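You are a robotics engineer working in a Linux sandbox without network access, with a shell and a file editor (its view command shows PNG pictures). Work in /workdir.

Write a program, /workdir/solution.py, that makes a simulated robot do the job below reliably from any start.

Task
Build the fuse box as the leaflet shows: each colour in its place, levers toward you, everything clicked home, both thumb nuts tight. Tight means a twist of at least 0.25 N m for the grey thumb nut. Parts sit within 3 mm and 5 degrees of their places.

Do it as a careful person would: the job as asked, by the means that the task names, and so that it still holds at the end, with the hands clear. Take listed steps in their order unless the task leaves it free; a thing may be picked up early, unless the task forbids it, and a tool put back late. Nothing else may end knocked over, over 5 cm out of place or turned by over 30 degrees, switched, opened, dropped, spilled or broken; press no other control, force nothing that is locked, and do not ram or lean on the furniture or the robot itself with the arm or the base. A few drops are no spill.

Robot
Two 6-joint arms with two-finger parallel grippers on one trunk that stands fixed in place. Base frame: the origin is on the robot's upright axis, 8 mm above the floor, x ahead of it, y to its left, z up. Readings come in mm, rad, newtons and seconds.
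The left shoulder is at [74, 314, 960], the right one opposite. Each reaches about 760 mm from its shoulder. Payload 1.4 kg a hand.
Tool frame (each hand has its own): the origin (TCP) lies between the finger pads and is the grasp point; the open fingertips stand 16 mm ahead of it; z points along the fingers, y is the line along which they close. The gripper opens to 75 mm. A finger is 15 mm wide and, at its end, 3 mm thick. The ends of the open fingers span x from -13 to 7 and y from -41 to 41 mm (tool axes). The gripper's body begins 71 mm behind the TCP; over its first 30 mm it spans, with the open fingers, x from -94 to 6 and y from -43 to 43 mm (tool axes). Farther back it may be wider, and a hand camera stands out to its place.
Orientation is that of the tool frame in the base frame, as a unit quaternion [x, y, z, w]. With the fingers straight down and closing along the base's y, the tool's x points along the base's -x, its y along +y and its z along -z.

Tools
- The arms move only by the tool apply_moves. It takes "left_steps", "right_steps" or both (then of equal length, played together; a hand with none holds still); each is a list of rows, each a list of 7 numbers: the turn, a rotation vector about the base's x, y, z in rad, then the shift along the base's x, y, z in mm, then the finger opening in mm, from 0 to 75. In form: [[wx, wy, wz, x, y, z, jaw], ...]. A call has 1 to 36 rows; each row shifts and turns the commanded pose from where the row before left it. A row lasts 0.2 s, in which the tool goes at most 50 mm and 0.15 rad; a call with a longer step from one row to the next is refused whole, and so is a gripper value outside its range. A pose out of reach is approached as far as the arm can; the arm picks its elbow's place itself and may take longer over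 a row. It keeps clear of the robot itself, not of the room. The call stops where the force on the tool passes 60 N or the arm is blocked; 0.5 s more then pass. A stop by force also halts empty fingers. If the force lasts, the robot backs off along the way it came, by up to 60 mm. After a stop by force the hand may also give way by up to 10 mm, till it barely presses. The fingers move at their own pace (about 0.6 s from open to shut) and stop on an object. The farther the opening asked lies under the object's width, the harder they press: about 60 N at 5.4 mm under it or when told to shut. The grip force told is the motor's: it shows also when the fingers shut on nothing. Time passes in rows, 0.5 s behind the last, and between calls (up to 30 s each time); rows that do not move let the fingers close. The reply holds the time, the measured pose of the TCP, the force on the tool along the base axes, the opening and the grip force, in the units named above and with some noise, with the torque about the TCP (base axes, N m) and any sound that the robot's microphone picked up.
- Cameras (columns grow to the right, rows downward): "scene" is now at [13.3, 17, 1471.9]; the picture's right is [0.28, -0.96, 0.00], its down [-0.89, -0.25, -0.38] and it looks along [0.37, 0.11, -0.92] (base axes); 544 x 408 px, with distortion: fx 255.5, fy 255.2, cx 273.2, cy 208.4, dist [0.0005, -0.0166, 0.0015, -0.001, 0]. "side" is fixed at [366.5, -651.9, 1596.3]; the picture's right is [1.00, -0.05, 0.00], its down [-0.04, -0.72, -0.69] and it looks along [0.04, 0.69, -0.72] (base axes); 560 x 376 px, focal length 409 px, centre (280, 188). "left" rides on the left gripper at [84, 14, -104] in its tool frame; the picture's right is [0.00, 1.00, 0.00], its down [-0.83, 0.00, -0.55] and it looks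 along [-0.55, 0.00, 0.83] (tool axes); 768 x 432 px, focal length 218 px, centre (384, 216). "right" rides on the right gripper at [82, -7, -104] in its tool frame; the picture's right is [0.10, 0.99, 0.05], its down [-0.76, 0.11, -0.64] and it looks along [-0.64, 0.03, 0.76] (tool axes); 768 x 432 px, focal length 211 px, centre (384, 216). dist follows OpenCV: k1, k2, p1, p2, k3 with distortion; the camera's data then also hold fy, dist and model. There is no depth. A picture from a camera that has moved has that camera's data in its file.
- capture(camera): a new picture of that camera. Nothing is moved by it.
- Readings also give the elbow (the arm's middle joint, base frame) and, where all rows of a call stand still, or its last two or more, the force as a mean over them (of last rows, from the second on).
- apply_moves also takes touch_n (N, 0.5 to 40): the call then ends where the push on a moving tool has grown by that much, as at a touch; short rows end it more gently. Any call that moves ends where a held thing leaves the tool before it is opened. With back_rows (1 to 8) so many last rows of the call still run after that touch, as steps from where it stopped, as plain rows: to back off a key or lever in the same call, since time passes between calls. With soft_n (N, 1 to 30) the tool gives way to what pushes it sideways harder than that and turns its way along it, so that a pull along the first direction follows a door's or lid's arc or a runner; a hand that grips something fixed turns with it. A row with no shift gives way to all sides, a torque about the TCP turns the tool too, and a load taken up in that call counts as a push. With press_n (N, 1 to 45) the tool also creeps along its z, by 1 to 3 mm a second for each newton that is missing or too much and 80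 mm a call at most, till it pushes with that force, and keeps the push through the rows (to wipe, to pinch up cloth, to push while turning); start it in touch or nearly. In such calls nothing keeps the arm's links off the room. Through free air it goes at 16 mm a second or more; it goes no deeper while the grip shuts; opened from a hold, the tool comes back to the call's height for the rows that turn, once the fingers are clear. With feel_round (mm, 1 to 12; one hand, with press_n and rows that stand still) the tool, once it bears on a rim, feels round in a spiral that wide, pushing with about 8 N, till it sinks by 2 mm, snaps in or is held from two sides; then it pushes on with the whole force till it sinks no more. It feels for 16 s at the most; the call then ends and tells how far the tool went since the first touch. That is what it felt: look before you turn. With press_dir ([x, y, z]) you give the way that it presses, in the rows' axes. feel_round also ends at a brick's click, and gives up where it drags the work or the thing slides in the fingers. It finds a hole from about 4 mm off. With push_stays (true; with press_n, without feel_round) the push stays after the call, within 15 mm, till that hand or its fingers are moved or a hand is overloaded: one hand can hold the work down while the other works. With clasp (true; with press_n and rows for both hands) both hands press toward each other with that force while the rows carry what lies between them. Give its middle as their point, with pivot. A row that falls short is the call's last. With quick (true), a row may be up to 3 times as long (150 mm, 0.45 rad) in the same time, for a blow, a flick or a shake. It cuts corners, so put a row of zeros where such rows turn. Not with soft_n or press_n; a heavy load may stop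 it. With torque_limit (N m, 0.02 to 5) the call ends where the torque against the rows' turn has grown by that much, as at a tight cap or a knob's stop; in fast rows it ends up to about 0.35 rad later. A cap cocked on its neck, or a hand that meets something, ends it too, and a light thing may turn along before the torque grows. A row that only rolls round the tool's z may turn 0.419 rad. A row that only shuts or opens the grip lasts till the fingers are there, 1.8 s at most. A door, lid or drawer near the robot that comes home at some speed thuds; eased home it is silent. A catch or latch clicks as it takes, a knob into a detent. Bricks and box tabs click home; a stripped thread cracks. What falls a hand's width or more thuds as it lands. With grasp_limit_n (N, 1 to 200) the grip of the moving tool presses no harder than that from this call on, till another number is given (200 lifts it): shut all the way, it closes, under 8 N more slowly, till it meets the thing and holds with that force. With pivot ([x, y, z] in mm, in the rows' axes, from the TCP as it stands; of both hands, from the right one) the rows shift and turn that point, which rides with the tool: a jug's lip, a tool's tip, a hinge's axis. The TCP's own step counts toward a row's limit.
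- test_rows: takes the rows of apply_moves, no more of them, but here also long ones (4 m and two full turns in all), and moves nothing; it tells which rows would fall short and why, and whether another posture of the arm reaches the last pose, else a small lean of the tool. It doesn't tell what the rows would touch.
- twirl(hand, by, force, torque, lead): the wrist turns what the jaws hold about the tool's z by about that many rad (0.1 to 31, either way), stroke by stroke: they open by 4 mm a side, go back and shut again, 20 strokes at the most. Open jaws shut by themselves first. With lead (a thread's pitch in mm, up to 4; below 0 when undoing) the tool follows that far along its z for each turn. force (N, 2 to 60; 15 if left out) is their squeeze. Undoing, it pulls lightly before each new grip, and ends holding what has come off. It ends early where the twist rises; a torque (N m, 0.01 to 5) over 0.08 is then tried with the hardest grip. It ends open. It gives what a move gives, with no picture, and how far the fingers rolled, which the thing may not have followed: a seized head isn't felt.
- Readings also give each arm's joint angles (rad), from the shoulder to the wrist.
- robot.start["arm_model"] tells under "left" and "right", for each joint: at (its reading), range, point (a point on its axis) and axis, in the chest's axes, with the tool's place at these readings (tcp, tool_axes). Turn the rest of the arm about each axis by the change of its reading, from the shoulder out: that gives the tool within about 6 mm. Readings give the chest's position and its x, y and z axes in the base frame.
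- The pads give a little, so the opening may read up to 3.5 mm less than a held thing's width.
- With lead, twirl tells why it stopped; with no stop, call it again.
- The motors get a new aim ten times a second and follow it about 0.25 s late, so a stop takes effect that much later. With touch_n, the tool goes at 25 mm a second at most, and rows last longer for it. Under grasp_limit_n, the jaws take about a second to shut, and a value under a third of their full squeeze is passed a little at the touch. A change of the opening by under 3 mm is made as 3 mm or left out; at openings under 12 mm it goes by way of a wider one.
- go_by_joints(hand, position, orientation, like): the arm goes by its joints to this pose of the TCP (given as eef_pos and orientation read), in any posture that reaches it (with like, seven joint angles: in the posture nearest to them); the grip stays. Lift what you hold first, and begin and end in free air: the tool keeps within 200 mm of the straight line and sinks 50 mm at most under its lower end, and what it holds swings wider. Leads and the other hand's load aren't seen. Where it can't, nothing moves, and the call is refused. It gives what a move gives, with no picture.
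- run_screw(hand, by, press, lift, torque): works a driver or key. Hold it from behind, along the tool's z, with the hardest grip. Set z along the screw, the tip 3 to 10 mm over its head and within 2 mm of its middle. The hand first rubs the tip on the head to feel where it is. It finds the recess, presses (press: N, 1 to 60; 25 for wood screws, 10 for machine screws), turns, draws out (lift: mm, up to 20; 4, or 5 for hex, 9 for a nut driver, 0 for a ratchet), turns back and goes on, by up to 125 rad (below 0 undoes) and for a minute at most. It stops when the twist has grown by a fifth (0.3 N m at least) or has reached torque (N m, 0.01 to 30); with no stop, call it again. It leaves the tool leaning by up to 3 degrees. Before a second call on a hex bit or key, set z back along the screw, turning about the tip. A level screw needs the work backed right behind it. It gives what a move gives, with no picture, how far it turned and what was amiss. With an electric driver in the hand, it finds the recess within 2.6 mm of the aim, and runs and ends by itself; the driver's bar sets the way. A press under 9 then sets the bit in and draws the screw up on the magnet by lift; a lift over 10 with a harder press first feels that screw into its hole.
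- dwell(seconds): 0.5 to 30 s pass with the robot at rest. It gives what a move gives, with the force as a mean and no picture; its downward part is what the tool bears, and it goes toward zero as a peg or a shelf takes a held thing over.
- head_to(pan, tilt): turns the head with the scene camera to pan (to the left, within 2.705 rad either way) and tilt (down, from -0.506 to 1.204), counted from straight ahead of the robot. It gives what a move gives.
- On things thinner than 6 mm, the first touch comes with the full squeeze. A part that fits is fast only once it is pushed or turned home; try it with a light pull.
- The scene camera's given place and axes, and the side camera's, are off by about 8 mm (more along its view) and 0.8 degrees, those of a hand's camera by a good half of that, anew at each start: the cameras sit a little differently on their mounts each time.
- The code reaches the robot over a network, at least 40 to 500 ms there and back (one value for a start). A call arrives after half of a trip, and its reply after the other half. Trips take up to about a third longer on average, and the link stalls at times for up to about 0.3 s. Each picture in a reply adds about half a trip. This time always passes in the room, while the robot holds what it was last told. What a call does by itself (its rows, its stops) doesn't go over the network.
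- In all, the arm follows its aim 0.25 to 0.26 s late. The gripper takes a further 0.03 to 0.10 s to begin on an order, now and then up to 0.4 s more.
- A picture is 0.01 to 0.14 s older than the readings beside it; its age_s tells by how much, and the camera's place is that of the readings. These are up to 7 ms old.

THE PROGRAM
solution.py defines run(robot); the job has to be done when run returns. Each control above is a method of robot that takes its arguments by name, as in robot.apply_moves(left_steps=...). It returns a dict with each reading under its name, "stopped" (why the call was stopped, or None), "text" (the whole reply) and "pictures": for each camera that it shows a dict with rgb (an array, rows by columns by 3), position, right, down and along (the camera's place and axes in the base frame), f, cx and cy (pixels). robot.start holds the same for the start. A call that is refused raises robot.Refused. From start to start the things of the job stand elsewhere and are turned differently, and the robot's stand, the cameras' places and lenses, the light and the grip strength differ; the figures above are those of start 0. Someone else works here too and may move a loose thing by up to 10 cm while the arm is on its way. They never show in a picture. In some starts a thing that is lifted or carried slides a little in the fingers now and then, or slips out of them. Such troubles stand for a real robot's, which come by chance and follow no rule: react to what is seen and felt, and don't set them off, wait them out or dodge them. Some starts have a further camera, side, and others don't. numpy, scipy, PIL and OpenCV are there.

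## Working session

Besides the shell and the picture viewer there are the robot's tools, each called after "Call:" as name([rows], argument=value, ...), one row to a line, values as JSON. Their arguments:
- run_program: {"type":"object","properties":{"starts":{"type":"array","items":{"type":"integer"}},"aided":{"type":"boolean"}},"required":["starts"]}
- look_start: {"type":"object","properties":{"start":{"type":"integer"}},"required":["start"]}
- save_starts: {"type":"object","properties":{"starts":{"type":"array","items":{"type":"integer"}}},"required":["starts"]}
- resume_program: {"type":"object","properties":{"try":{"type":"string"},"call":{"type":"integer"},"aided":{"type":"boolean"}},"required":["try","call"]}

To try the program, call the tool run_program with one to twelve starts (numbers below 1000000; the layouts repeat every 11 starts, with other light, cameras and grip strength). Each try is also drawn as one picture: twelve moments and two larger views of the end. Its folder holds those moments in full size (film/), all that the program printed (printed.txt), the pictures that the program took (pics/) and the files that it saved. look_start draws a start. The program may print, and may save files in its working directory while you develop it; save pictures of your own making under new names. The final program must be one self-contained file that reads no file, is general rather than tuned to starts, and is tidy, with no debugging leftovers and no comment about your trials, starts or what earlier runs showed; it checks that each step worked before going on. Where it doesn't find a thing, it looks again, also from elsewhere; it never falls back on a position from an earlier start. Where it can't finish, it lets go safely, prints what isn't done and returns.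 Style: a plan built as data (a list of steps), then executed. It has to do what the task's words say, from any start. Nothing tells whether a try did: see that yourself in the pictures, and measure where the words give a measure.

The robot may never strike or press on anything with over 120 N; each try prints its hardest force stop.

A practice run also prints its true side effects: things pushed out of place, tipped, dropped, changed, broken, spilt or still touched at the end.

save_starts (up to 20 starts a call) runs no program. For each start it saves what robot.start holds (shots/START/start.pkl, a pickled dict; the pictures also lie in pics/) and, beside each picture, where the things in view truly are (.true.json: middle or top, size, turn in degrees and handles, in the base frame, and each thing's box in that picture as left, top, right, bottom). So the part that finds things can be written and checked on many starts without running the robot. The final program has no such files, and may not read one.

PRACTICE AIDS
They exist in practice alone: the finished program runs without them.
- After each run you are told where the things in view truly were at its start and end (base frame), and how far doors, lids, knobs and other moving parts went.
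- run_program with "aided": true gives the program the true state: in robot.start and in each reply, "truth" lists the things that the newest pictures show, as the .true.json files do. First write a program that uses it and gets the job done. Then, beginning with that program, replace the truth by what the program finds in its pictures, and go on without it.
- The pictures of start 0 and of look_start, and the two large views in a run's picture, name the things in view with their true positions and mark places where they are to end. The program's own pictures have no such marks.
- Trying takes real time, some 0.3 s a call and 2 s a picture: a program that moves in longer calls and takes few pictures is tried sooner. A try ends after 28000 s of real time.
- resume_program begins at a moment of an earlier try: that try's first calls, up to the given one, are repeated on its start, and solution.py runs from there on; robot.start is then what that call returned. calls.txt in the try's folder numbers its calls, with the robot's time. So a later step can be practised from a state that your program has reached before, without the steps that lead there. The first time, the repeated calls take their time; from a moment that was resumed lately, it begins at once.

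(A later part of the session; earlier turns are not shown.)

```bash
cd /workdir; cat src/h_plan.py
```

```text
# --------------------------------------------------------------------------------------------
# Free space, grasps and routes
# --------------------------------------------------------------------------------------------

MARGINS = ((1, 0), (2, 0), (4, 0), (7, 2), (8, 8), (16, 16))       # aside and up
BARE, SLIM, FAIR, SAFE, CLEAR, WIDE = range(6)


def skin(solids, spacing):
    """Points all over the faces of some solids."""
    points = []
    for low, high, _ in solids:
        sides = [(low[i - 1], low[i], high[i], high[i - 1]) for i in range(len(low))]
        for a, b, c, d in sides + [ring[::len(ring) // 4] for ring in (low, high)]:
            u, v = (np.linspace(0, 1, int(np.linalg.norm(ends, axis=1).max() / spacing) + 2)
                    for ends in ([b - a, c - d], [d - a, c - b]))
            u, v = u[:, None, None], v[:, None]
            points.append(((a + u * (b - a)) * (1 - v) + (d + u * (c - d)) * v).reshape(-1, 3))
    return np.unique(np.vstack(points).round(1), axis=0).astype(np.float32)


@cache
def hand_points():
    """Groups of points on a shut hand: where, how they move with the opening, and which margins they want."""
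    body = [block((-94, 6), 43, (-101, -71), 'hand'), block((68, 97), 24, (-122, -88), 'hand'),
            drum(-44, 0, 29, (-130, -101), 'hand', 8), drum(-44, 0, 42, (-205, -130), 'hand', 8)]
    groups = [(skin(fingers_model(0, [0]), 3), 0.5, (BARE, SLIM, FAIR)),
              (skin(fingers_model(0, [1]), 5), 0.5, (BARE, SLIM, FAIR)),
              (skin(fingers_model(0, [2, 3]), 10), 0.5, (FAIR, CLEAR, CLEAR)),
              (skin(body, 16), 0, (SAFE, CLEAR, WIDE))]
    return [(points.T, np.sign(points[:, 1]) * np.float32(rate), margins) for points, rate, margins in groups]


class Relief:
    """The heights of some items over a grid of 1 mm, grown by each of the margins."""

    def __init__(self, items, frame):
        self.into = inv(frame)
        corners = np.vstack([apply(self.into @ T, shape.corners) for shape, T in items])
        self.into = shift(*(20 - np.floor(corners.min(0)[:2])), 0) @ self.into
        heights = np.full((np.ptp(corners, axis=0)[:2] + 42).astype(int), -1e4, np.float32)
        for shape, T in items:
            corners, planes = apply(self.into @ T, shape.corners), shape.planes @ inv(self.into @ T)
            for s in range(len(shape.solids)):
                self._raise(heights, corners[slice(*shape.first_corner[s:s + 2])],
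                            planes[slice(*shape.first_face[s:s + 2])])
        self.grown = [cv2.dilate(heights, np.ones((2 * aside + 1,) * 2, np.uint8)) + up for aside, up in MARGINS]

    @staticmethod
    def _raise(heights, corners, planes):
        (x0, y0, _), (x1, y1, _) = corners.min(0).astype(int), corners.max(0).astype(int) + 2
        x, y = np.ogrid[x0:x1, y0:y1]
        outline = cv2.convexHull(corners[:, :2].astype(np.float32))[:, 0]
        top = np.full((x1 - x0, y1 - y0), corners[:, 2].max(), np.float32)
        for a, b, c, d in planes[planes[:, 2] > 0.2]:
            np.minimum(top, -a / c * x - (b * y + d) / c, out=top)
        for (ax, ay), (bx, by) in zip(outline, np.roll(outline, -1, 0)):
            top[(bx - ax) * (y - ay) < (by - ay) * (x - ax)] = -1e4
        np.maximum(heights[x0:x1, y0:y1], top, out=heights[x0:x1, y0:y1])

    def _over(self, points, margins):
        """For each margin, the heights over it of points given by pose, axis and point."""
        rows, columns = self.grown[0].shape
        x, y = (np.clip(points[:, k] + 0.5, 0, top - 1).astype(np.int32) for k, top in enumerate((rows, columns)))
        cell = x * columns + y
        return [points[:, 2] - self.grown[m].take(cell) for m in margins]

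    def over(self, poses, points, margin):
        M = self.into @ poses
        return self._over(M[:, :3, :3] @ points.T + M[:, :3, 3:], [margin])[0]

    def cost(self, poses, openings, least=BARE):
        """How tight it is for a hand at each pose: zero if it is well clear, infinite if it would touch."""
        M, openings = (self.into @ poses)[:, :3].astype(np.float32), np.broadcast_to(np.float32(openings), len(poses))
        cost = np.zeros(len(poses))
        for points, rate, margins in hand_points():
            left = np.flatnonzero(np.isfinite(cost))
            places = M[left, :, :3] @ points + M[left, :, 3:] + (M[left, :, 1] * openings[left, None])[..., None] * rate
            touch, tight, near = (h.min(1) for h in self._over(places, [max(m, least) for m in margins]))
            cost[left] += np.where(touch < 0, np.inf, 1.5 * (tight < 0) + 0.7 * (near < 0))
        return cost


TIP = 14.8
PAD = np.array([[-5.9, TIP], [5.8, TIP], [7.6, 1.8], [-17.5, 1.8]])     # its outline in the tool's x and z
PAD_MIDDLE = np.array([-1.5, 0, 8.5])


class Grasps:
    """The ways to hold a kind of part: tool poses in its frame, with widths, openings and costs."""

    def __init__(self, kind, scale):
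        self.shape = Shape(kind.solids, scale)
        found = [grasp for patch in kind.patches for grasp in self._on_patch(patch, scale, kind.slants)]
        self.poses, self.widths, self.skews, self.costs = map(np.array, zip(*found))
        self.openings = np.maximum(self.widths + 9, 15)
        self.points = self.poses[:, :3] @ [*PAD_MIDDLE, 1]
        self.costs += kind.heft * np.linalg.norm(self.points - self.shape.middle, axis=1)

    @staticmethod
    def _on_patch(patch, scale, slants):
        ranges = np.array([span(patch.x), span(patch.y), span(patch.z)]) * scale
        axis = 'xyz'.index(patch.axis)
        plane, width = [(axis + 1) % 3, (axis + 2) % 3], np.ptp(ranges[axis])
        pad = np.mgrid[-17:8, -0.5:TIP:1].reshape(2, -1).T
        pad = pad[(pad[:, 0] > 0.9 * pad[:, 1] - 19.1) & (pad[:, 0] < 7.9 - 0.14 * pad[:, 1])]
        sizes = np.ptp(ranges[plane], axis=1)
        enough = min(70, 0.25 * sizes.prod(), 5 * sizes.min())
        for angle, sign in itertools.product(np.arange(slants) * 2 * np.pi / slants, (-1, 1)):
            y, z = sign * np.eye(3)[axis], [np.cos(angle), np.sin(angle)] @ np.eye(3)[plane]
            R = np.c_[np.cross(y, z), y, z]
            choices = []
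            for k in plane:
                size, ahead = np.ptp(ranges[k]), np.sign(z[k])
                count = 1 if size < 36 else 3 if size < 90 else 7
                spots = ranges[k].mean() + (np.arange(count) - count // 2) * (size - 16) / max(count - 1, 1)
                choices.append(list(spots - R[k] @ PAD_MIDDLE))
                if size < 36 and abs(z[k]) > 0.2:
                    lead = (ahead * PAD @ R[k, ::2]).max()
                    depths = [size - 0.7, size - 2.5] if size < 15 else [7, 9, 11, 15] + [24] * int(abs(z[k]) < 0.8)
                    choices[-1] += [ranges[k].mean() + ahead * (depth - size / 2 - lead) for depth in depths]
            for place in itertools.product(*choices):
                on = pad @ R[plane][:, ::2].T + place
                on = on[((on > ranges[plane, 0]) & (on < ranges[plane, 1])).all(1)]
                if len(on) >= enough:
                    G = pose(R, ranges.mean(1))
                    G[plane, 3] = place
                    yield G, width, patch.skews, patch.cost + 150 / len(on)

    @cache
    def _open(self, up):
        R = pose(Rotation.align_vectors([UP], [up])[0].as_matrix())
        return np.isfinite(Relief([(self.shape, R)], np.eye(4)).cost(R @ self.poses, self.openings))

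    def askew(self, T, degrees):
        """Tool poses and openings for a part at T, swung about a line through the pads where that is allowed."""
        tools, pads = T @ self.poses, apply(T, self.points)
        for axis, direction in zip('xy', T[:3].T):
            some = self.skews == axis
            tools[some, :3, :3] = spin(direction * degrees * DEG) @ tools[some, :3, :3]
        tools[:, :3, 3] = pads - tools[:, :3, :3] @ PAD_MIDDLE
        return tools, self.openings + (self.skews == 'y') * 14 * abs(np.tan(degrees * DEG))

    def open_at(self, T):
        """Which grasps can be reached from above, as far as the part itself goes, when it has this pose."""
        k = np.argmax(abs(T[2, :3]))
        return self._open(tuple(np.eye(3)[k] * np.sign(T[2, k]))) & (self.poses[:, :3, 2] @ T[2, :3] < -0.2)


@cache
def grasps_of(kind, scale):
    return Grasps(KINDS[kind], scale)


def sits_well(world, part):
    """Whether a part sits in the fingers about as its grasp has it."""
    pads = shift(PAD_MIDDLE)
    distance, angle = apart(inv(part.rel) @ pads, grasps_of(part.kind, world.scale).poses[part.grasp] @ pads)
    return distance < 4 and angle < 7


def flat_pose(world, part):
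    """A part's pose, set exactly on the ground, if it is seen to lie there on its broadest face."""
    T, size = part.pose, part.shape.high - part.shape.low
    normal = T[:3, size.argmin()] * np.sign(T[2, size.argmin()])
    centre = np.r_[part.centre[:2], world.ground(part.centre)[0] + size.min() / 2]
    flat = pose(spin(np.cross(normal, UP)) @ T[:3, :3], centre) @ shift(-part.shape.middle)
    return flat if normal[2] > 0.98 and abs(apply(flat - T, part.shape.corners)[:, 2]).max() < 5 else None


def raised(T, height):
    return shift(0, 0, height) @ T


def reach_cost(hand, poses):
    q, margin = hand.reach(poses)
    return np.where((margin > 3) & (np.sin(q[..., 4]) > 0.3), 10 / np.maximum(margin, 3), np.inf)


BALLS = np.array([[-2, 0, 5, 16], [-10, 0, -20, 23], [-20, 0, -50, 33], [-38, 0, -86, 69], [-42, 0, -160, 66],
                  [80, 0, -105, 28]], float)     # centres and radii of balls that hold a hand


def hand_balls(poses):
    return [(poses[:, :3] @ [x, y, z, 1], radius) for x, y, z, radius in BALLS]


def arm_balls(side, poses):
    points = linkage(side, joints(side, poses)[0])[1]
    return hand_balls(poses) + [(points[:, 2] + k / 5 * (points[:, 3] - points[:, 2]), radius)
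                                for k, radius in enumerate((75, 55, 50, 58, 78, 82))]


def least_gap(first, second):
    """The least distance between two sets of balls, for each pair of their poses."""
    return np.min([cdist(a, b) - r - s for a, r in first for b, s in second], axis=0)


@dataclass
class Leg:
    """One action on a part's way: 'drag', 'pick', 'lay', 'pass' or 'fit'."""
    action: str
    pose: np.ndarray = None     # of the part; for 'fit' it is counted from the part's place
    hand: Hand = None           # the hand that takes it
    grasp: int = None
    skew: float = 0.0
    tool: np.ndarray = None     # the tool's pose on it, and the way by which it is dragged
    way: np.ndarray = None
    cost: float = 0.0
    then: 'Leg' = None          # what follows if the part comes to sit in the fingers as meant


class Route:
    """Finds the next leg for a part toward a goal, or with none, into a hand.

    A hold is a hand and a grasp; costs are arrays over all holds."""
    DRAG, LAY, PASS = 3.0, 6.0, 14.0

    def __init__(self, world, part, goal=None, shunned=()):
        self.world, self.part, self.goal, self.kind = world, part, goal, KINDS[part.kind]
        self.grasps, self.hands = grasps_of(part.kind, world.scale), list(world.hands.values())
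        self.relief, self.poses = world.relief([part]), self.grasps.poses.copy()
        self.taking = self.grasps.costs + np.zeros((2, 1))
        for hand, grasp in shunned:
            self.taking[self.hands.index(hand)] += 4 * np.exp(-self.unlike(self.poses[grasp]) / 15)
        self.held, self.flat = None, flat_pose(world, part)
        if part.parent in self.hands:
            self.held = self.hands.index(part.parent), part.grasp
            if not sits_well(world, part):
                self.poses[part.grasp] = inv(part.rel)

    def unlike(self, G):
        return np.linalg.norm((self.poses - G)[:, :3] * [30, 30, 30, 1], axis=(1, 2))

    def at(self, T, relief, skew=None):
        """The cost of each hold when the part has this pose."""
        cost, some = np.full((2, len(self.poses)), np.inf), self.grasps.open_at(T)
        tools, openings = T @ self.poses, self.grasps.openings
        if skew is not None:
            tools, openings = self.grasps.askew(T, skew)
            tools, some = off_ground(self.world, tools, openings), some & ((self.grasps.skews != '') | (skew == 0))
        if self.held:
            own = tools[self.held[1]]
            some[self.held[1]] = own[2, 2] < -0.1 and abs(own[2, 1]) < 0.45
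        some = np.flatnonzero(some)
        for i, hand in enumerate(self.hands):
            cost[i, some] = np.maximum(reach_cost(hand, tools[some]), reach_cost(hand, raised(tools[some], 35)))
        if relief:
            some = np.flatnonzero(np.isfinite(cost).any(0))
            cost[:, some] += np.maximum(relief.cost(tools[some], openings[some]), relief.cost(tools[some], self.grasps.widths[some]))
        return cost + 1.5 * (1 + tools[:, 2, 2])

    def pick_ups(self, place, skews=(0, -6, 6, -13, 13, -20, 20, -27, 27, -34, 34)):
        """The ways to take the part from a place: its pose (or a twin), a skew, and the costs."""
        return [(place @ twin, skew, self.at(place @ twin, self.relief, skew) + self.taking + skew ** 2 / 100)
                for twin in self.kind.twins for skew in (skews if any(self.grasps.skews) else [0])]

    def hindered_by(self, item):
        """Whether the part could hardly be taken from where it lies if this item stood about, too."""
        relief = self.world.relief([self.part], [item])
        return min((self.at(self.part.pose @ twin, relief, 0) + self.taking).min() for twin in self.kind.twins) > 6

    def slides(self):
        """The ways in which the part can slide over level ground, each in two stretches; short ones first."""
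        shape, axes = self.part.shape, self.world.board.pose[:3, :2].T
        foot = apply(self.flat, skin([block(*zip(shape.low + 4, shape.high - 4), 'hand')], 8)) * [1, 1, 0]
        foot[:, 2] -= np.percentile(self.relief.over(np.eye(4)[None], foot, BARE), 45, method='nearest')
        grid = np.moveaxis(np.mgrid[-70:71, -20:21], 0, -1) * 10
        poses = np.array([shift(step @ axes) for step in grid.reshape(-1, 2)])
        close, wide = (self.relief.over(poses, foot, margin).reshape(*grid.shape[:2], -1) for margin in (BARE, WIDE))
        overhang = (close > 2.5).mean(2)
        narrow = (close.min(2) > -0.6) & (overhang <= 1.1 * overhang[70, 20])
        roomy = narrow & (wide.min(2) > -16.6)

        def reached(free, axis):
            blocks = np.cumsum(~free, axis)
            return free & (blocks == blocks.take([free.shape[axis] // 2], axis))

        ways = []
        for first, second in ((0, 1), (1, 0)):
            ends = reached(narrow, first).take([narrow.shape[second] // 2], second) & (reached(roomy, second) | (grid[..., second] == 0))
            ways += [(end[first] * axes[first], end[second] * axes[second]) for end in grid[ends] if end[first] and not (end % 20).any()]
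        return sorted(ways, key=lambda way: np.linalg.norm(way, axis=1).sum())

    def drag(self, limit):
        """A leg that slides the part toward a place where it is taken at a cost under the limit."""
        best = None
        for way in self.slides():
            cost = self.DRAG + np.linalg.norm(way, axis=1).sum() / 60
            if cost + self.taking.min() > limit:
                break
            cost += min(costs.min() for *_, costs in self.pick_ups(shift(sum(way)) @ self.flat, (0, -20, 20)))
            leg = cost < limit and self.fingertip_leg(way[0])
            if leg:
                best, limit, leg.cost = leg, cost, cost + self.LAY
        return best

    def fingertip_leg(self, way):
        """The leg in which a fingertip on the part's bulkiest solid draws it farthest along a straight way."""
        shape, T, legs = self.part.shape, self.flat, []
        centre, half = (a[np.argmax(shape.boxes[1].prod(1))] for a in shape.boxes)
        length, ahead = min(np.linalg.norm(way), 200), unit(way)
        points = np.unique(centre + np.outer(np.linspace(-1, 1, 9), np.maximum(half - 13.5, 0) * (half == half.max())), axis=0)
        points = apply(T, points) - 0.3 * (shape.high - shape.low).min() * ahead     # so that it does not tip over
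        points[:, 2] -= Relief([(shape, T)], np.eye(4)).over(np.eye(4)[None], points, FAIR)[0]
        for hand in self.hands:
            tools = np.vstack([on_tiptoe(facing(hand.side, point + ahead * length / 3) @ LEANS, point) for point in points])
            costs = np.zeros(len(tools))
            for distance in np.arange(0, length + 1, 10):
                poses = shift(ahead * distance) @ tools
                cost = np.maximum(reach_cost(hand, poses), reach_cost(hand, raised(poses, -12))) + 3 * (1 + tools[:, 2, 2])
                cost[np.isfinite(cost)] += self.relief.cost(poses[np.isfinite(cost)], 0, SLIM)
                tools, costs = tools[np.isfinite(cost)], np.maximum(cost, costs)[np.isfinite(cost)]
                tools, costs = tools[np.argsort(costs)[:600]], np.sort(costs)[:600]
                if distance and len(costs):
                    legs.append(Leg('drag', T, hand, tool=tools[0], way=ahead * distance, cost=costs[0] + 8 * length / distance))
        return min(legs, key=lambda leg: leg.cost, default=None)

    def free_places(self, rest):
        """Poses on free level ground for the part, lying in this way."""
        shape, board = self.part.shape, self.world.board.pose
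        spots = np.mgrid[250:520:20, -460:461:20, 0:1].reshape(3, -1).T.astype(float)
        spots[:, 2] = self.world.ground(spots)[0]
        poses = np.array([shift(spot) for spot in spots])
        ring = skin([drum(0, 0, min(shape.radius, 60) + 45, (30, 31), 'hand', 8)], 25)
        crowded = 90 * (self.relief.over(poses, ring, WIDE).min(1) < 0)
        foot = skin([block(*abs(apply(rest, shape.corners)[:, :2]).max(0), (0, 0), 'hand')], 12)
        for heading in range(0, 360, 30):
            poses[:, :3, :3] = (board @ turn('z', heading))[:3, :3]
            level = self.relief.over(poses, foot, CLEAR).min(1) > -9
            borne = self.relief.over(poses, foot * 0.9, BARE).max(1) < 1
            for anchor in ([350, 0], [360, 220], [360, -220]):
                cost = np.where(level & borne, np.linalg.norm(spots[:, :2] - anchor, axis=1) + crowded, np.inf)
                if np.isfinite(cost.min()):
                    yield poses[np.argmin(cost)] @ rest

    def resting(self, turned):
        """The pose of the part, so turned, on level ground at the origin."""
        T = pose(turned[:3, :3]) @ shift(-self.part.shape.middle)
        return raised(T, -apply(T, self.part.shape.corners)[:, 2].min())

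    def lay_bys(self):
        """Poses in which the part could be laid to be taken anew, with rough costs."""
        floor = Relief([(Shape([block(270, 270, (-9, 0), 'wood')]), np.eye(4))], np.eye(4))
        for rest in map(self.resting, self.kind.lays or self.kind.rests):
            low = floor.cost(rest @ self.poses, self.grasps.openings)
            yield from ((T, self.at(T, None) + low) for T in self.free_places(rest))

    def put_down(self):
        """A leg that lays a held part on free ground, as low as it can be brought, however it then falls."""
        hand, found = self.part.parent, []
        for pitch in range(-60, 46, 15):
            rest = self.resting(turn('y', 180 - pitch) @ self.part.rel)
            rest = raised(rest, max(2 - apply(rest @ inv(self.part.rel), hand.fingers.shape.corners)[:, 2].min(), 0))
            poses = np.array(list(self.free_places(rest))).reshape(-1, 4, 4)
            tools = poses @ inv(self.part.rel)
            costs = reach_cost(hand, tools) + self.relief.cost(tools, hand.width + 9) + apply(rest, self.part.shape.middle)[2] / 3
            found += [Leg('lay', T, cost=cost) for T, cost in zip(poses, costs)]
        return min(found, key=lambda leg: leg.cost)

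    def passes(self, givers, value):
        """For the holds in `givers`: the cost onward if the other hand takes the part in the air, and how."""
        air = np.tile(shift(420, 0, self.world.board.pose[2, 3] + 190), (500, 1, 1))
        air[:, :3, :3] = Rotation.random(len(air), random_state=0).as_matrix()
        air = air @ shift(-self.part.shape.middle)
        cost, legs = np.full(value.shape, np.inf), {}
        for i, j in ((0, 1), (1, 0)):
            onward = value[j] + self.taking[j]
            gives, takes = np.flatnonzero(givers[i]), np.argsort(onward)[:min(300, np.isfinite(onward).sum())]
            if not len(gives) or not len(takes):
                continue
            ease = []
            for hand, some in ((self.hands[i], gives), (self.hands[j], takes)):
                tools = air[:, None] @ self.poses[some]
                inward = -np.sign(ROOT[hand.side][1]) * tools[..., 1, 2]
                easy = (tools[..., 2, 2] < -0.15) & (inward > 0.1) & (tools[..., 0, :] @ [*WRIST - 60 * UP, 1] > 240)
                for back in (0, 60):
                    easy[easy] = reach_cost(hand, tools[easy] @ shift(0, 0, -back)) < 0.4
                ease.append(easy)
            common = ease[0].T.astype(np.float32) @ ease[1]
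            room = least_gap(hand_balls(self.poses[gives]), hand_balls(self.poses[takes]))
            total = np.where((common > 0) & (room > 3), onward[takes] + 15 / np.maximum(room, 3) + 2 / (common + 1), np.inf)
            for a, b in enumerate(total.argmin(1)):
                cost[i, gives[a]] = total[a, b] + self.PASS
                legs[i, gives[a]] = Leg('pass', air[np.argmax(ease[0][:, a] & ease[1][:, b])], self.hands[j], takes[b])
        return cost, legs

    def next_leg(self):
        pick_ups = [] if self.held else self.pick_ups(self.part.pose if self.flat is None else self.flat)
        start = np.min([cost for *_, cost in pick_ups] + [self.taking + np.inf], axis=0)
        if self.held:
            start[self.held] = 0
        elif self.flat is not None and start.min() > self.taking.min() + self.DRAG + 2 and (leg := self.drag(start.min())):
            return leg
        value, leg_for = min(self.stages(start), key=lambda stage: (start + stage[0]).min())
        hold = np.unravel_index(np.argmin(start + value), start.shape)
        if not np.isfinite((start + value)[hold]):
            return None
        if self.held:
            leg = leg_for(hold)
        else:
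            T, skew, _ = min(pick_ups, key=lambda way: way[2][hold])
            leg = Leg('pick', T, self.hands[hold[0]], hold[1], skew, then=leg_for(hold))
        leg.cost = (start + value)[hold]
        return leg

    def stages(self, start):
        """The costs onward with ever more changes of hold, each with a function that tells the first leg."""
        if self.goal is None:
            return [(0, lambda hold: None)]
        off_middle = np.linalg.norm((self.grasps.points - self.part.shape.middle)[:, :2], axis=1)
        ends = np.array([self.at(self.goal @ twin, self.relief) for twin in self.kind.twins])
        ends += 0.03 * (off_middle - off_middle.min()) + 2 * (1 + self.poses[:, 2, 2])
        value = ends.min(0)
        stages = [(value, lambda hold: Leg('fit', self.kind.twins[ends[:, hold[0], hold[1]].argmin()]))]
        if (start + value).min() > start.min() + value.min() + self.LAY or not np.isfinite((start + value).min()):
            stages += self.detours(start, value)
        return stages

    def detours(self, start, direct):
        """The stages in which the part is laid down and taken anew, or passed from hand to hand."""
        poses, costs = map(np.array, zip(*self.lay_bys()))
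        checked, stages = set(), []

        def lay(value):
            while True:
                onward = (costs + value + self.taking).min((1, 2)) + self.LAY
                total = costs + onward[:, None, None]
                best = np.argmin((total + start).min((1, 2)))
                if best in checked:
                    stages.append((total.min(0), lambda hold: Leg('lay', poses[total[:, hold[0], hold[1]].argmin()])))
                    return np.minimum(value, total.min(0))
                checked.add(best)
                costs[best] = self.at(poses[best], self.relief)

        once = lay(direct)
        value = lay(once)
        if (start + value).min() > start.min() + direct.min() + self.PASS + self.LAY:
            givers = np.isfinite(start) | np.isfinite(costs).any(0) & (self.taking < self.taking.min() + 5)
            cost, legs = self.passes(givers & (once > direct.min() + self.PASS), once)
            stages.append((cost, lambda hold: legs[hold]))
            lay(lay(np.minimum(value, cost)))
        return stages


def facing(side, point):
    """The tool at a point, fingers down, camera toward the arm's root."""
    x, y, _ = np.asarray(point) - ROOT[side]
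    return shift(point) @ turn('z', np.arctan2(y, x) / DEG) @ turn('y', 180)


LEANS = np.array([turn('x', side) @ turn('y', -pitch) @ turn('z', roll) for side in (0, -12, 12, -24, 24)
                  for pitch in range(0, 57, 4) for roll in range(-105, 106, 15)])      # of a tool that faces a point


def lowest_tip(tools):
    """The point (tool frame) with which the shut fingertips would touch level ground."""
    return np.clip(-8 * tools[..., 2, :3], -1, 1) * [5.8, 2.4, 0] + TIP * UP


def on_tiptoe(tools, point):
    """The tool poses, shifted so that their shut fingertips touch a point."""
    tools = tools.copy()
    tools[:, :3, 3] = point - np.einsum('nij,nj->ni', tools[:, :3, :3], lowest_tip(tools))
    return tools


def off_ground(world, tools, openings):
    """The tool poses, raised a little where the fingertips would scrape."""
    tools, cant = tools.copy(), abs(tools[:, 2, 1])
    tips = tools[:, 2, 3] + (tools[:, 2, :3:2] @ PAD.T).min(1) - cant * (openings / 2 + 3.4)
    tools[:, 2, 3] += np.clip(world.ground(tools[:, :3] @ [0, 0, TIP, 1])[0] + 0.2 - tips, 0, 1.5 + 12 * cant)
    return tools
```

```bash
cd /workdir; cat src/c2_kinds.py src/k_job.py src/e_arm.py
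```

```text
@dataclass
class Patch:
    """A box on a part whose two sides along `axis` can be pinched."""
    axis: str
    x: object
    y: object
    z: object
    cost: float = 0.0
    skews: str = ''         # an axis about which the fingers may be askew at first, as the part will follow


@dataclass
class Kind:
    solids: list
    count: int = 1
    paints: tuple = ()      # the colours that it is sought by
    rests: tuple = ()       # the ways in which it can lie, upright first
    twins: tuple = ()       # the turns that leave it as it was
    patches: tuple = ()
    heft: float = 0.01      # cost for each mm that it is held off its middle
    lays: tuple = ()        # the ways in which it is safely laid down, if not all of them
    slants: int = 24        # from how many directions a patch may be approached

    @cached_property
    def look_alikes(self):
        """The turns about its middle that change it, but leave it in about the same space."""
        shape, found = Shape(self.solids), [np.eye(4)]
        size = shape.high - shape.low
        for R in Rotation.create_group('O').as_matrix():
            known = any(np.allclose((T @ twin)[:3, :3], R, atol=1e-6) for T in found for twin in self.twins)
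            if not known and abs(abs(R @ size) - size).max() < 14:
                found.append(shift(shape.middle) @ pose(R) @ shift(-shape.middle))
        return found[1:]

    def unlikeliness(self, T):
        """Log odds against a pose: things seldom lie on their heads."""
        return 0.5 * (max((T @ twin)[2, 2] for twin in self.twins) < -0.7)


UPRIGHT = (np.eye(4),)
HALF_TURN = UPRIGHT + (turn('z', 180),)
ROLLED = UPRIGHT + (turn('x', 90), turn('x', 180))


def device_kind(solids, count, paint, half, slants=24):
    patches = [Patch('y', half, 21.6, (42.6, 64)), Patch('x', half, 21.6, (40, 64), 0.5),
               Patch('x', half, 43.5, (5, 42.6), 1)]
    patches += [Patch('z', half, (k * 21.6, k * 43.5), (0, 42.6), 1) for k in (-1, 1)]
    return Kind(solids, count, (paint,), UPRIGHT + (turn('y', 90), turn('y', -90)), UPRIGHT, patches, 0.02, slants=slants)


def busbar_kind(colour):
    teeth = np.arange(-4, 5) * PITCH
    patches = [Patch('y', 78.1, 2.8, (0, 11), 0, 'x')]
    patches += [Patch('z', (x - 6, x + 6), 2.8, (-7.7, 11), 1, 'y') for x in teeth[[0, 1, 7, 8]]]
    return Kind(busbar_model(colour), 1, (colour,), ROLLED, HALF_TURN, patches, lays=(turn('x', 90), turn('x', -90)))


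KINDS = {
    'board': Kind(board_model()),
    'base': Kind(base_model()),
    'cover': Kind(cover_model(), 1, ('white',), UPRIGHT, UPRIGHT,
                  [Patch('x', (k * 108.8, k * 119.4), (-37.4, 13.3), (42.9, 57)) for k in (-1, 1)], 0.03),
    'strip': Kind(strip_model(), 1, ('red', 'yellow'), ROLLED[:2] + (turn('x', -90),), UPRIGHT,
                  [Patch('y', 95.7, 7.7, (0, 9.8)), Patch('y', 95.7, 7.7, (3, 9.8)), Patch('z', 95.7, 7.7, (0, 9.8))]),
    **{colour: device_kind(breaker_model(colour, top), ROW.count(colour), colour, 8.35)
       for colour, top in dict(blue=69.6, red=70.6, yellow=68.6, green=67.6, orange=66.7).items()},
    'blue busbar': busbar_kind('blue'),
    'brown busbar': busbar_kind('brown'),
    'earth bar': Kind(earth_model(), 1, ('fir',), ROLLED, HALF_TURN,
                      [Patch('y', 53, 5.5, (0, 10.7)), Patch('z', 48.4, 5.5, (0, 15))]),
    'grommet': Kind(grommet_model(), 2, ('black',), ROLLED[:2],
                    HALF_TURN + tuple(shift(0, 0, 16.2) @ turn(axis, 180) for axis in 'xy'),
                    [Patch(axis, 17.2, 5.6, (0, 16.2), cost) for axis, cost in dict(y=0, x=1.5, z=1).items()]),
    'switch': device_kind(switch_model(), 1, 'white', 17, 48),
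    'nut': Kind(nut_model(), 2, ('slate',), ROLLED + (turn('x', 50),), tuple(turn('z', a) for a in range(0, 360, 15)),
                [Patch('y', 5, 13, (6.3, 17))], 0.1, ROLLED[:2], 90),
}


# --------------------------------------------------------------------------------------------
# The job
# --------------------------------------------------------------------------------------------

@dataclass(frozen=True)
class Step:
    kind: str
    place: tuple            # in the box
    entry: float            # the height over its place at which the part is lined up
    aside: float = 0.0      # how far to the right it stays until then, to pass its neighbour
    release: float = 0.0    # the height at which it is let go, if the fingers cannot follow it down
    push: tuple = None      # the point on it where fingertips can push it home
    snaps: bool = False     # whether it clicks when it is home
    proud: float = 1.6      # how high it may stand before that push without being caught on a rim
    on: str = None          # the fitted part that bears it, if that has some play
    hinders: str = None     # parts that it might shut in, and that are moved out of its lee first
    thread: float = 0.0     # the height from which it is screwed down


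def device_step(kind, slot, entry=8):
    return Step(kind, (slot * PITCH, 0, 6.2), entry, aside=4, push=(0, 3, 64), snaps=True, proud=4.5)


PLAN = [
    Step('grommet', (-43.5, 80.25, 5), 20, release=8, push=(0, 0, 16.2)),
    Step('grommet', (43.5, 80.25, 5), 20, release=8, push=(0, 0, 16.2)),
    Step('earth bar', (0, EARTH_Y, 15.8), 12, push=(0, 0, 15), snaps=True, proud=3.5),
    device_step('switch', -4.5),
    *[device_step(colour, slot) for slot, colour in enumerate(ROW[:-1], -3)],
    device_step(ROW[-1], 5, entry=22),
    Step('brown busbar', (0, -39.1, 48.8), 9, push=(0, 0, 11)),
    Step('blue busbar', (0, 39.1, 48.8), 9, push=(0, 0, 11)),
    Step('cover', (0, 0, 22.3), 19, push=(0, -30, 42.9), hinders='nut'),
    Step('strip', (0, STRIP_Y, 65.2), 5, push=(0, 0, 9.8), snaps=True, proud=4.5, on='cover'),
    Step('nut', (-STUD_X, STUD_Y, 65.2), 16, release=7, thread=7),
    Step('nut', (STUD_X, STUD_Y, 65.2), 16, release=7, thread=7),
]


def run(robot):
    fitter, steps = Fitter(robot), list(PLAN)
    try:
        fitter.survey()
        while steps and fitter.bring(steps[0]):
            steps.pop(0)
        fitter.withdraw()
    except Setback as trouble:
        print(trouble)
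    print('Not fitted: ' + ', '.join(step.kind for step in steps) if steps else 'The fuse box is built.')

# --------------------------------------------------------------------------------------------
# The arms' geometry
# --------------------------------------------------------------------------------------------

SIDES = ('left', 'right')
ROOT = {'left': np.array([60, 300, 959.9]), 'right': np.array([60, -300, 959.9])}
UPPER, FORE, BEND, LINK = 264.0, np.hypot(60, 245), np.arctan2(60, 245), 74.0
WRIST = np.array([-44.0, 0.0, -166.3])      # the wrist's centre in the tool frame
LOWEST = np.array([-2.58, -1.535, 0.035, -1.535, 0.035, -2.059])
HIGHEST = np.array([2.58, 2.059, 3.054, 1.535, 3.106, 2.059])
GIVE = np.array([0.17, 0.16, 0.15, 2.5, 4.5, 4.5]) * DEG      # how far each motor yields to 1 N m
RESERVE = 10.0      # of the reach stays unused, because a straight arm strays from its readings
STRETCHED = np.array([0, 1.0, 1.2, 0.6, 1.57, 0])     # a usual posture at work


def dot(a, b):
    return (a * b).sum(-1)


def joints(side, T, bends=0):
    """The joint angles for tool poses, and how far (about mm) these lie within the arm's reach."""
    x, z = T[..., :3, 0], T[..., :3, 2]
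    wrist = T[..., :3, 3] + T[..., :3, :3] @ WRIST - ROOT[side]
    out = unit(wrist * [1, 1, 0])
    lean = np.arctan2(dot(z, out), z[..., 2]) % (2 * np.pi)
    r, h = dot(wrist, out) - 20 - LINK * np.sin(lean), wrist[..., 2] - LINK * np.cos(lean)
    elbow = np.arccos(np.clip((r * r + h * h - UPPER ** 2 - FORE ** 2) / (2 * UPPER * FORE), -1, 1))
    shoulder = np.arctan2(r, h) - np.arctan2(FORE * np.sin(elbow), UPPER + FORE * np.cos(elbow))
    hinge = np.cos(lean)[..., None] * out - np.sin(lean)[..., None] * UP
    q = np.stack([np.arctan2(out[..., 1], out[..., 0]), shoulder, elbow + BEND, lean - shoulder - elbow - BEND,
                  np.arccos(np.clip(dot(z, np.cross(UP, out)), -1, 1)),
                  np.arctan2(dot(np.cross(hinge, x), z), dot(hinge, x))], -1) - bends
    return q, np.minimum(UPPER + FORE - RESERVE - np.hypot(r, h), 150 * np.minimum(q - LOWEST, HIGHEST - q).min(-1))


def linkage(side, q):
    """For joint angles: the tool's pose, and a point on each joint's axis and that axis."""
    q = np.moveaxis(np.asarray(q, float), -1, 0)[..., None]
    out = np.concatenate([np.cos(q[0]), np.sin(q[0]), 0 * q[0]], -1)
    across = np.cross(UP, out)

    def toward(angle):
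        return np.sin(angle) * out + np.cos(angle) * UP

    lean = q[1] + q[2] + q[3]
    shoulder = ROOT[side] + 20 * out
    elbow = shoulder + UPPER * toward(q[1])
    fore = elbow + FORE * toward(q[1] + q[2] - BEND)
    wrist = fore + LINK * toward(lean)
    hinge = toward(lean + np.pi / 2)
    z = np.sin(q[4]) * toward(lean) + np.cos(q[4]) * across
    x = np.cos(q[5]) * hinge + np.sin(q[5]) * np.cross(z, hinge)
    T = np.zeros(out.shape[:-1] + (4, 4))
    T[..., :3, :3], T[..., 3, 3] = np.stack([x, np.cross(z, x), z], -1), 1
    T[..., :3, 3] = wrist - T[..., :3, :3] @ WRIST
    points = np.stack([ROOT[side] + 0 * out, shoulder, elbow, fore, wrist, wrist], -2)
    return T, points, np.stack([UP + 0 * out, across, across, across, hinge, z], -2)


def torques(side, q):
    """About the torque of the arm's own weight on each joint, in N m."""
    T, points, axes = linkage(side, q)
    masses = [(1.2, 1, points[1:3].mean(0)), (0.9, 2, points[2:4].mean(0)), (0.5, 3, points[3:5].mean(0)),
              (0.75, 5, apply(T, [-40, 0, -105]))]
    return sum(dot(axes, np.cross(centre - points, -UP)) * kg * 0.00981 * (np.arange(6) <= last)
               for kg, last, centre in masses)


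def leverage(side, q, point):
    """The torque on each joint (N m) for 1 N along each axis, at a point of the tool."""
    T, points, axes = linkage(side, q)
    return np.cross(axes, apply(T, point) - points) / 1000


def braced(side, aim, force, point):
    """The aim with which the arm stays where it is under a force at a point of the tool."""
    q = joints(side, shift(-0.3 * force * UP) @ aim)[0]
    return linkage(side, np.clip(q - GIVE * (leverage(side, q, point) @ force), LOWEST + 0.01, HIGHEST - 0.01))[0]
```

```bash
cd /workdir; cat src/g_world.py
```

```text
# --------------------------------------------------------------------------------------------
# What is where: one Kalman filter over the arms' errors and the poses of all things
# --------------------------------------------------------------------------------------------

STATES = 1 + 6 * 32     # the kit's scale, then blocks of six numbers


def spread(mm, degrees, level=1.0):
    """Six standard deviations.  A small `level` is for a thing that stays flat on what bears it."""
    return np.array([mm, mm, mm * level, degrees * DEG * level, degrees * DEG * level, degrees * DEG])


class Frame:
    """An uncertain pose, kept relative to whatever carries it."""

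    def __init__(self, slot, parent=None, rel=None):
        self.slot, self.parent, self.rel = slot, parent, rel

    @property
    def pose(self):
        return self.parent.pose @ self.rel if self.parent else self.rel

    def motion(self):
        """How each state moves this frame."""
        J = self.parent.motion() if self.parent else np.zeros((6, STATES))
        J[:, self.slot] += screws(self.pose)
        return J

    def correct(self, change):
        if self.rel is not None:
            self.rel = self.rel @ twist(change[self.slot])


class Thing(Frame):
    """A frame with a shape.  `shown` edge points were looked for last, and the share `support` found."""

    def __init__(self, slot, kind, shape):
        super().__init__(slot)
        self.kind, self.shape, self.shown, self.support = kind, shape, 0, 0.0
        self.last_place = self.grasp = self.grip_width = None
        self.doubts = np.zeros(1)       # the log odds of each look-alike of its pose

    @property
    def centre(self):
        return apply(self.pose, self.shape.middle)

    @property
    def seen(self):
        return self.shown >= 12 and self.support >= 0.16


class Arm:
    """An arm whose joints truly stand off their readings, by an offset and by sagging."""

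    def __init__(self, slot, side):
        self.slot, self.side = slot, side
        self.errors = np.r_[np.zeros(6), 0, 0.08, 0, 0.32, 0.15, 0] * DEG
        self.q = self.pose = self.screws = None

    def bends(self, q):
        return self.errors[:6] + self.errors[6:] * torques(self.side, q)

    def read(self, q):
        self.q = q
        self.pose, points, axes = linkage(self.side, q + self.bends(q))
        self.screws = np.c_[np.cross(points, axes), axes].T

    def motion(self):
        J = np.zeros((6, STATES))
        J[:, self.slot] = np.c_[self.screws, self.screws * torques(self.side, self.q)]
        return J

    def correct(self, change):
        self.errors = self.errors + change[self.slot]
        self.read(self.q)


class Hand(Frame):
    """The true tool frame of an arm, with its camera and its fingers."""

    def __init__(self, world, side, start):
        super().__init__(world.claim(), Arm(world.claim(12), side), np.eye(4))
        self.side, self.arm, self.width = side, self.parent, None
        self.mount = inv(reading_pose(start, side)) @ View(start['pictures'][side]).told
        self.camera = Frame(world.claim(), self, self.mount)
        self.fingers = Thing(world.claim(), 'fingers', None)
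        self.fingers.parent, self.fingers.rel = self, np.eye(4)
        self.gain, self.palette = np.ones(3, np.float32), np.array(list(PAINTS.values()), np.float32)
        self.read(start)
        self.looked_from, self.aim, self.jaw = self.arm.q, self.reached, 75.0

    def read(self, reading):
        self.reached = reading_pose(reading, self.side)
        self.arm.read(joints(self.side, self.reached)[0])
        self.open_to(reading[self.side + '_gripper_width'])
        self.force = np.array(reading.get(self.side + '_mean force', reading[self.side + '_wrist_force']))
        self.torque = np.array(reading[self.side + '_ft_torque'])

    def open_to(self, width):
        if self.width is None or abs(width - self.width) > 0.05:
            self.width = width
            self.fingers.shape, self.palm = Shape(fingers_model(width, range(3))), Shape(palm_model(width))

    def reach(self, T):
        """The joint readings that put the tool truly at these poses, and the margin of reach."""
        if T.ndim > 2:
            return joints(self.side, T, self.arm.bends(STRETCHED))
        T = T @ inv(self.rel)
        return joints(self.side, T, self.arm.bends(joints(self.side, T, self.arm.bends(self.arm.q))[0]))

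    def items(self):
        return [(self.fingers.shape, self.pose), (self.palm, self.pose)]


def reading_pose(reading, side):
    return pose(Rotation.from_quat(reading[side + '_orientation']).as_matrix(), reading[side + '_eef_pos'])


class World:
    def __init__(self, start):
        self.scale, self.cov, self.claimed = 1.0, np.zeros((STATES, STATES)), 1
        self.hands = {side: Hand(self, side, start) for side in SIDES}
        self.chance = np.random.default_rng(0)
        self.table, self.trunk = Shape(table_model()), Shape(trunk_model())
        self.leaflet, self.leaflet_rel = Shape(leaflet_model(230, 'unknown')), shift(-45, 238, TABLE_Z)
        self.things = [Thing(self.claim(), name, Shape(kind.solids))
                       for name, kind in KINDS.items() for _ in range(kind.count)]
        self.board, self.base, *self.parts = self.things

    def claim(self, count=6):
        self.claimed += count
        return slice(self.claimed - count, self.claimed)

    def doubt(self):
        """Keeps the estimates of the arms, the board and the base, but trusts them no more than at first."""
        deviations = np.zeros(STATES)
        deviations[0] = 0.03
        for hand in self.hands.values():
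            deviations[hand.arm.slot] = np.array([2, 1, 1, 2.5, 2, 2.5, 0, 0.04, 0.08, 0.1, 0.3, 0]) * DEG
            deviations[hand.camera.slot] = spread(3.5, 0.5)
        deviations[self.board.slot] = spread(20, 3) * [1, 1, 0.6, 0, 0, 1]
        deviations[self.base.slot] = spread(1.5, 1, 0.05)
        self.cov = np.diag(deviations ** 2)

    def known(self):
        return [thing for thing in self.things if thing.rel is not None]

    def kit_shapes(self):
        return [self.base.shape, self.board.shape, self.table]

    def scenery(self):
        return [(self.trunk, np.eye(4)), (self.table, self.board.pose), (self.leaflet, self.board.pose @ self.leaflet_rel)]

    def held_by(self, hand):
        return next((part for part in self.known() if part.parent is hand), None)

    def items(self, without=()):
        """What stands and lies about, as shapes with poses."""
        resting = [thing for thing in self.known() if thing not in without and not isinstance(thing.parent, Hand)]
        return [(thing.shape, thing.pose) for thing in resting] + self.scenery()

    def moving_items(self):
        held = [part for part in self.known() if isinstance(part.parent, Hand)]
        return [(part.shape, part.pose) for part in held] + [item for hand in self.hands.values() for item in hand.items()]

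    def relief(self, without=(), extra=()):
        return Relief([*self.items(without), *extra], self.board.pose @ turn('z', rotvec(self.base.rel)[2] / DEG))

    def ground(self, points):
        """The height of the board or table under points, and whether they are over the open table."""
        x, y, _ = apply(inv(self.board.pose), points).T / self.scale
        on_board = (abs(x) < BOARD_X) & (y > BOARD_Y[0]) & (y < BOARD_Y[1])
        level = self.board.pose[2, 3] + np.where(on_board, BOARD_Z * self.scale, TABLE_Z)
        return level, (x > -620) & (x < 560) & (points[..., 0] > 200) & (y < np.where(abs(x + 45) < 245, 255, 330))

    def put(self, thing, T, parent, deviations, about=None):
        """Gives a thing a new pose and carrier."""
        thing.parent, thing.rel = parent, inv(parent.pose) @ T if parent else T
        self.cov[thing.slot] = self.cov[:, thing.slot] = 0
        self.loosen(thing, deviations, about)

    def lose(self, thing):
        thing.last_place = thing.centre
        thing.parent = thing.rel = None
        self.cov[thing.slot] = self.cov[:, thing.slot] = 0

    def loosen(self, frame, deviations, about=None):
        """Allows for a motion along and about the axes of `about` (by default upright, at its centre)."""
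        A = screws(inv(frame.pose) @ (shift(frame.centre) if about is None else about)) * deviations
        self.cov[frame.slot, frame.slot] += A @ A.T

    def relative_motion(self, frame, other):
        return screws(inv(frame.pose)) @ (frame.motion() - other.motion())

    def correct(self, change):
        for hand in self.hands.values():
            for frame in (hand.arm, hand, hand.camera):
                frame.correct(change)
        for thing in self.things:
            thing.correct(change)
        if change[0]:
            self.scale *= 1 + change[0]
            for thing in self.things:
                thing.shape = Shape(KINDS[thing.kind].solids, self.scale)

    def fix_scale(self):
        self.cov -= np.outer(self.cov[0], self.cov[0]) / self.cov[0, 0]
        self.cov[0] = self.cov[:, 0] = 0

    def enter(self, hand, view):
        """Puts the hand where it took the view.  What is unexplained of its pose fades as it moves."""
        hand.arm.read(joints(hand.side, view.told @ inv(hand.mount))[0])
        for each in self.hands.values():
            keep = 0.95 * np.exp(-np.linalg.norm(each.arm.q - each.looked_from) / 0.6)
            each.rel, each.looked_from = twist(keep * gap(np.eye(4), each.rel)), each.arm.q
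            self.cov[each.slot] *= keep
            self.cov[:, each.slot] *= keep
            self.loosen(each, spread(0.6, 0.2) * np.sqrt(1 - keep ** 2), each.pose @ shift(WRIST))
        view.pose = hand.camera.pose

    def assume(self, hand, thing, T):
        """Shifts the estimates so that the hand's camera has the thing about where T appears now."""
        J = self.relative_motion(thing, hand.camera)
        S = J @ self.cov @ J.T + np.diag(spread(3, 3, 5) ** 2)
        self.correct(self.cov @ J.T @ np.linalg.solve(S, gap(np.eye(4), inv(thing.pose) @ T)))

    def catch_up(self, hand, view, thing):
        """Follows a thing that has slid, on what bears it or between the fingers.  Tells whether it has."""
        others = [item for item in self.items() + self.moving_items() if item[0] is not thing.shape]
        if isinstance(thing.parent, Hand):
            about, steps = thing.parent.pose @ shift(PAD_MIDDLE), np.array([10, 0, 10, 0, 25 * DEG, 0])
        else:
            about, steps = shift(thing.centre), np.array([16, 16, 0, 0, 0, 14 / thing.shape.radius])

        def edges(T, reach):
            item = thing.shape, T
            return Edges(Drawing(view, [item] + others, view.window([item], 8)), 0, reach)

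        def fitted(T, rounds):
            for size, reach in rounds:
                found = edges(T, reach)
                if len(found.points) < 20:
                    return T, 0.0
                T = T @ twist(found.likeliest(T, (screws(inv(T) @ about) * steps * size)[:, steps > 0]))
            A = screws(inv(T) @ about) * spread(1.2, 1.2)
            return T, adjust([[edges(T, 3)]], [T], np.zeros(6), A @ A.T)[2][0]

        (near, stayed), (far, slid) = fitted(thing.pose, [(0.12, 4)]), fitted(thing.pose, [(1, 28), (0.3, 10)])
        if slid < max(1.15 * stayed + 0.02, 0.22) or max(apart(near, far)) < 1.5:
            return False
        thing.rel = inv(thing.parent.pose) @ far
        self.loosen(thing, steps * 0.15, about)
        return True

    def observe(self, hand, view):
        """Fits everything that the view shows to its edges, and corrects the estimates by that."""
        moved, things = np.zeros(STATES), [hand.fingers] + self.known()
        others = [(hand.palm, hand.pose)] + self.scenery()
        others += [item for other in self.hands.values() if other is not hand for item in other.items()]
        for limit in (12, 10, 8, 6, 4, 3):
            view.pose, others[0] = hand.camera.pose, (hand.palm, hand.pose)
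            drawing = Drawing(view, [(thing.shape, thing.pose) for thing in things] + others)
            sights = {thing: self._sight(hand, thing, drawing, i, limit) for i, thing in enumerate(things)}
            used = [thing for thing in things if thing.shown >= 12]
            while used:
                J = np.vstack([sights[thing][0] for thing in used])
                S = J @ self.cov @ J.T + np.diag(np.tile(spread(0.2, 0.15) ** 2, len(used)))
                x, information, support = adjust([[sights[t][1]] for t in used], [t.pose for t in used], -J @ moved, S)
                for thing, share in zip(used, support):
                    thing.support = share
                if all(thing.seen for thing in used) or abs(x).max() > 8:
                    break
                used = [thing for thing in used if thing.seen]
            if not used:
                self.correct(-moved)
                break
            change = self.cov @ J.T @ np.linalg.solve(S, x + J @ moved) - moved
            self.correct(change)
            moved += change
            if abs(x.reshape(-1, 6) * [1, 1, 1, 50, 50, 50]).max() < 1.2:
                break
        if used:
            gain = J.T @ information @ np.linalg.solve(np.eye(len(S)) + S @ information, J)
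            self.cov -= self.cov @ (gain + gain.T) / 2 @ self.cov
        view.pose, view.own = hand.camera.pose, self.moving_items()

    def _sight(self, hand, thing, drawing, index, limit):
        """How the states move a thing in the picture, and its edges, sought as far off as it may be."""
        J = self.relative_motion(thing, hand.camera)
        eye = apply(inv(thing.pose), drawing.view.pose[:3, 3])
        if thing is not hand.fingers:
            J[:3, 0] = eye
        variance = np.diag(J @ self.cov @ J.T)
        doubt = np.sqrt(variance[:3].max() + variance[3:].max() * min(thing.shape.radius, 150) ** 2)
        edges = Edges(drawing, index, int(np.clip(2 + 2.5 * doubt * drawing.view.f / np.linalg.norm(eye), 3, limit)))
        thing.shown, thing.support = len(edges.points), 0.0
        return J, edges
```

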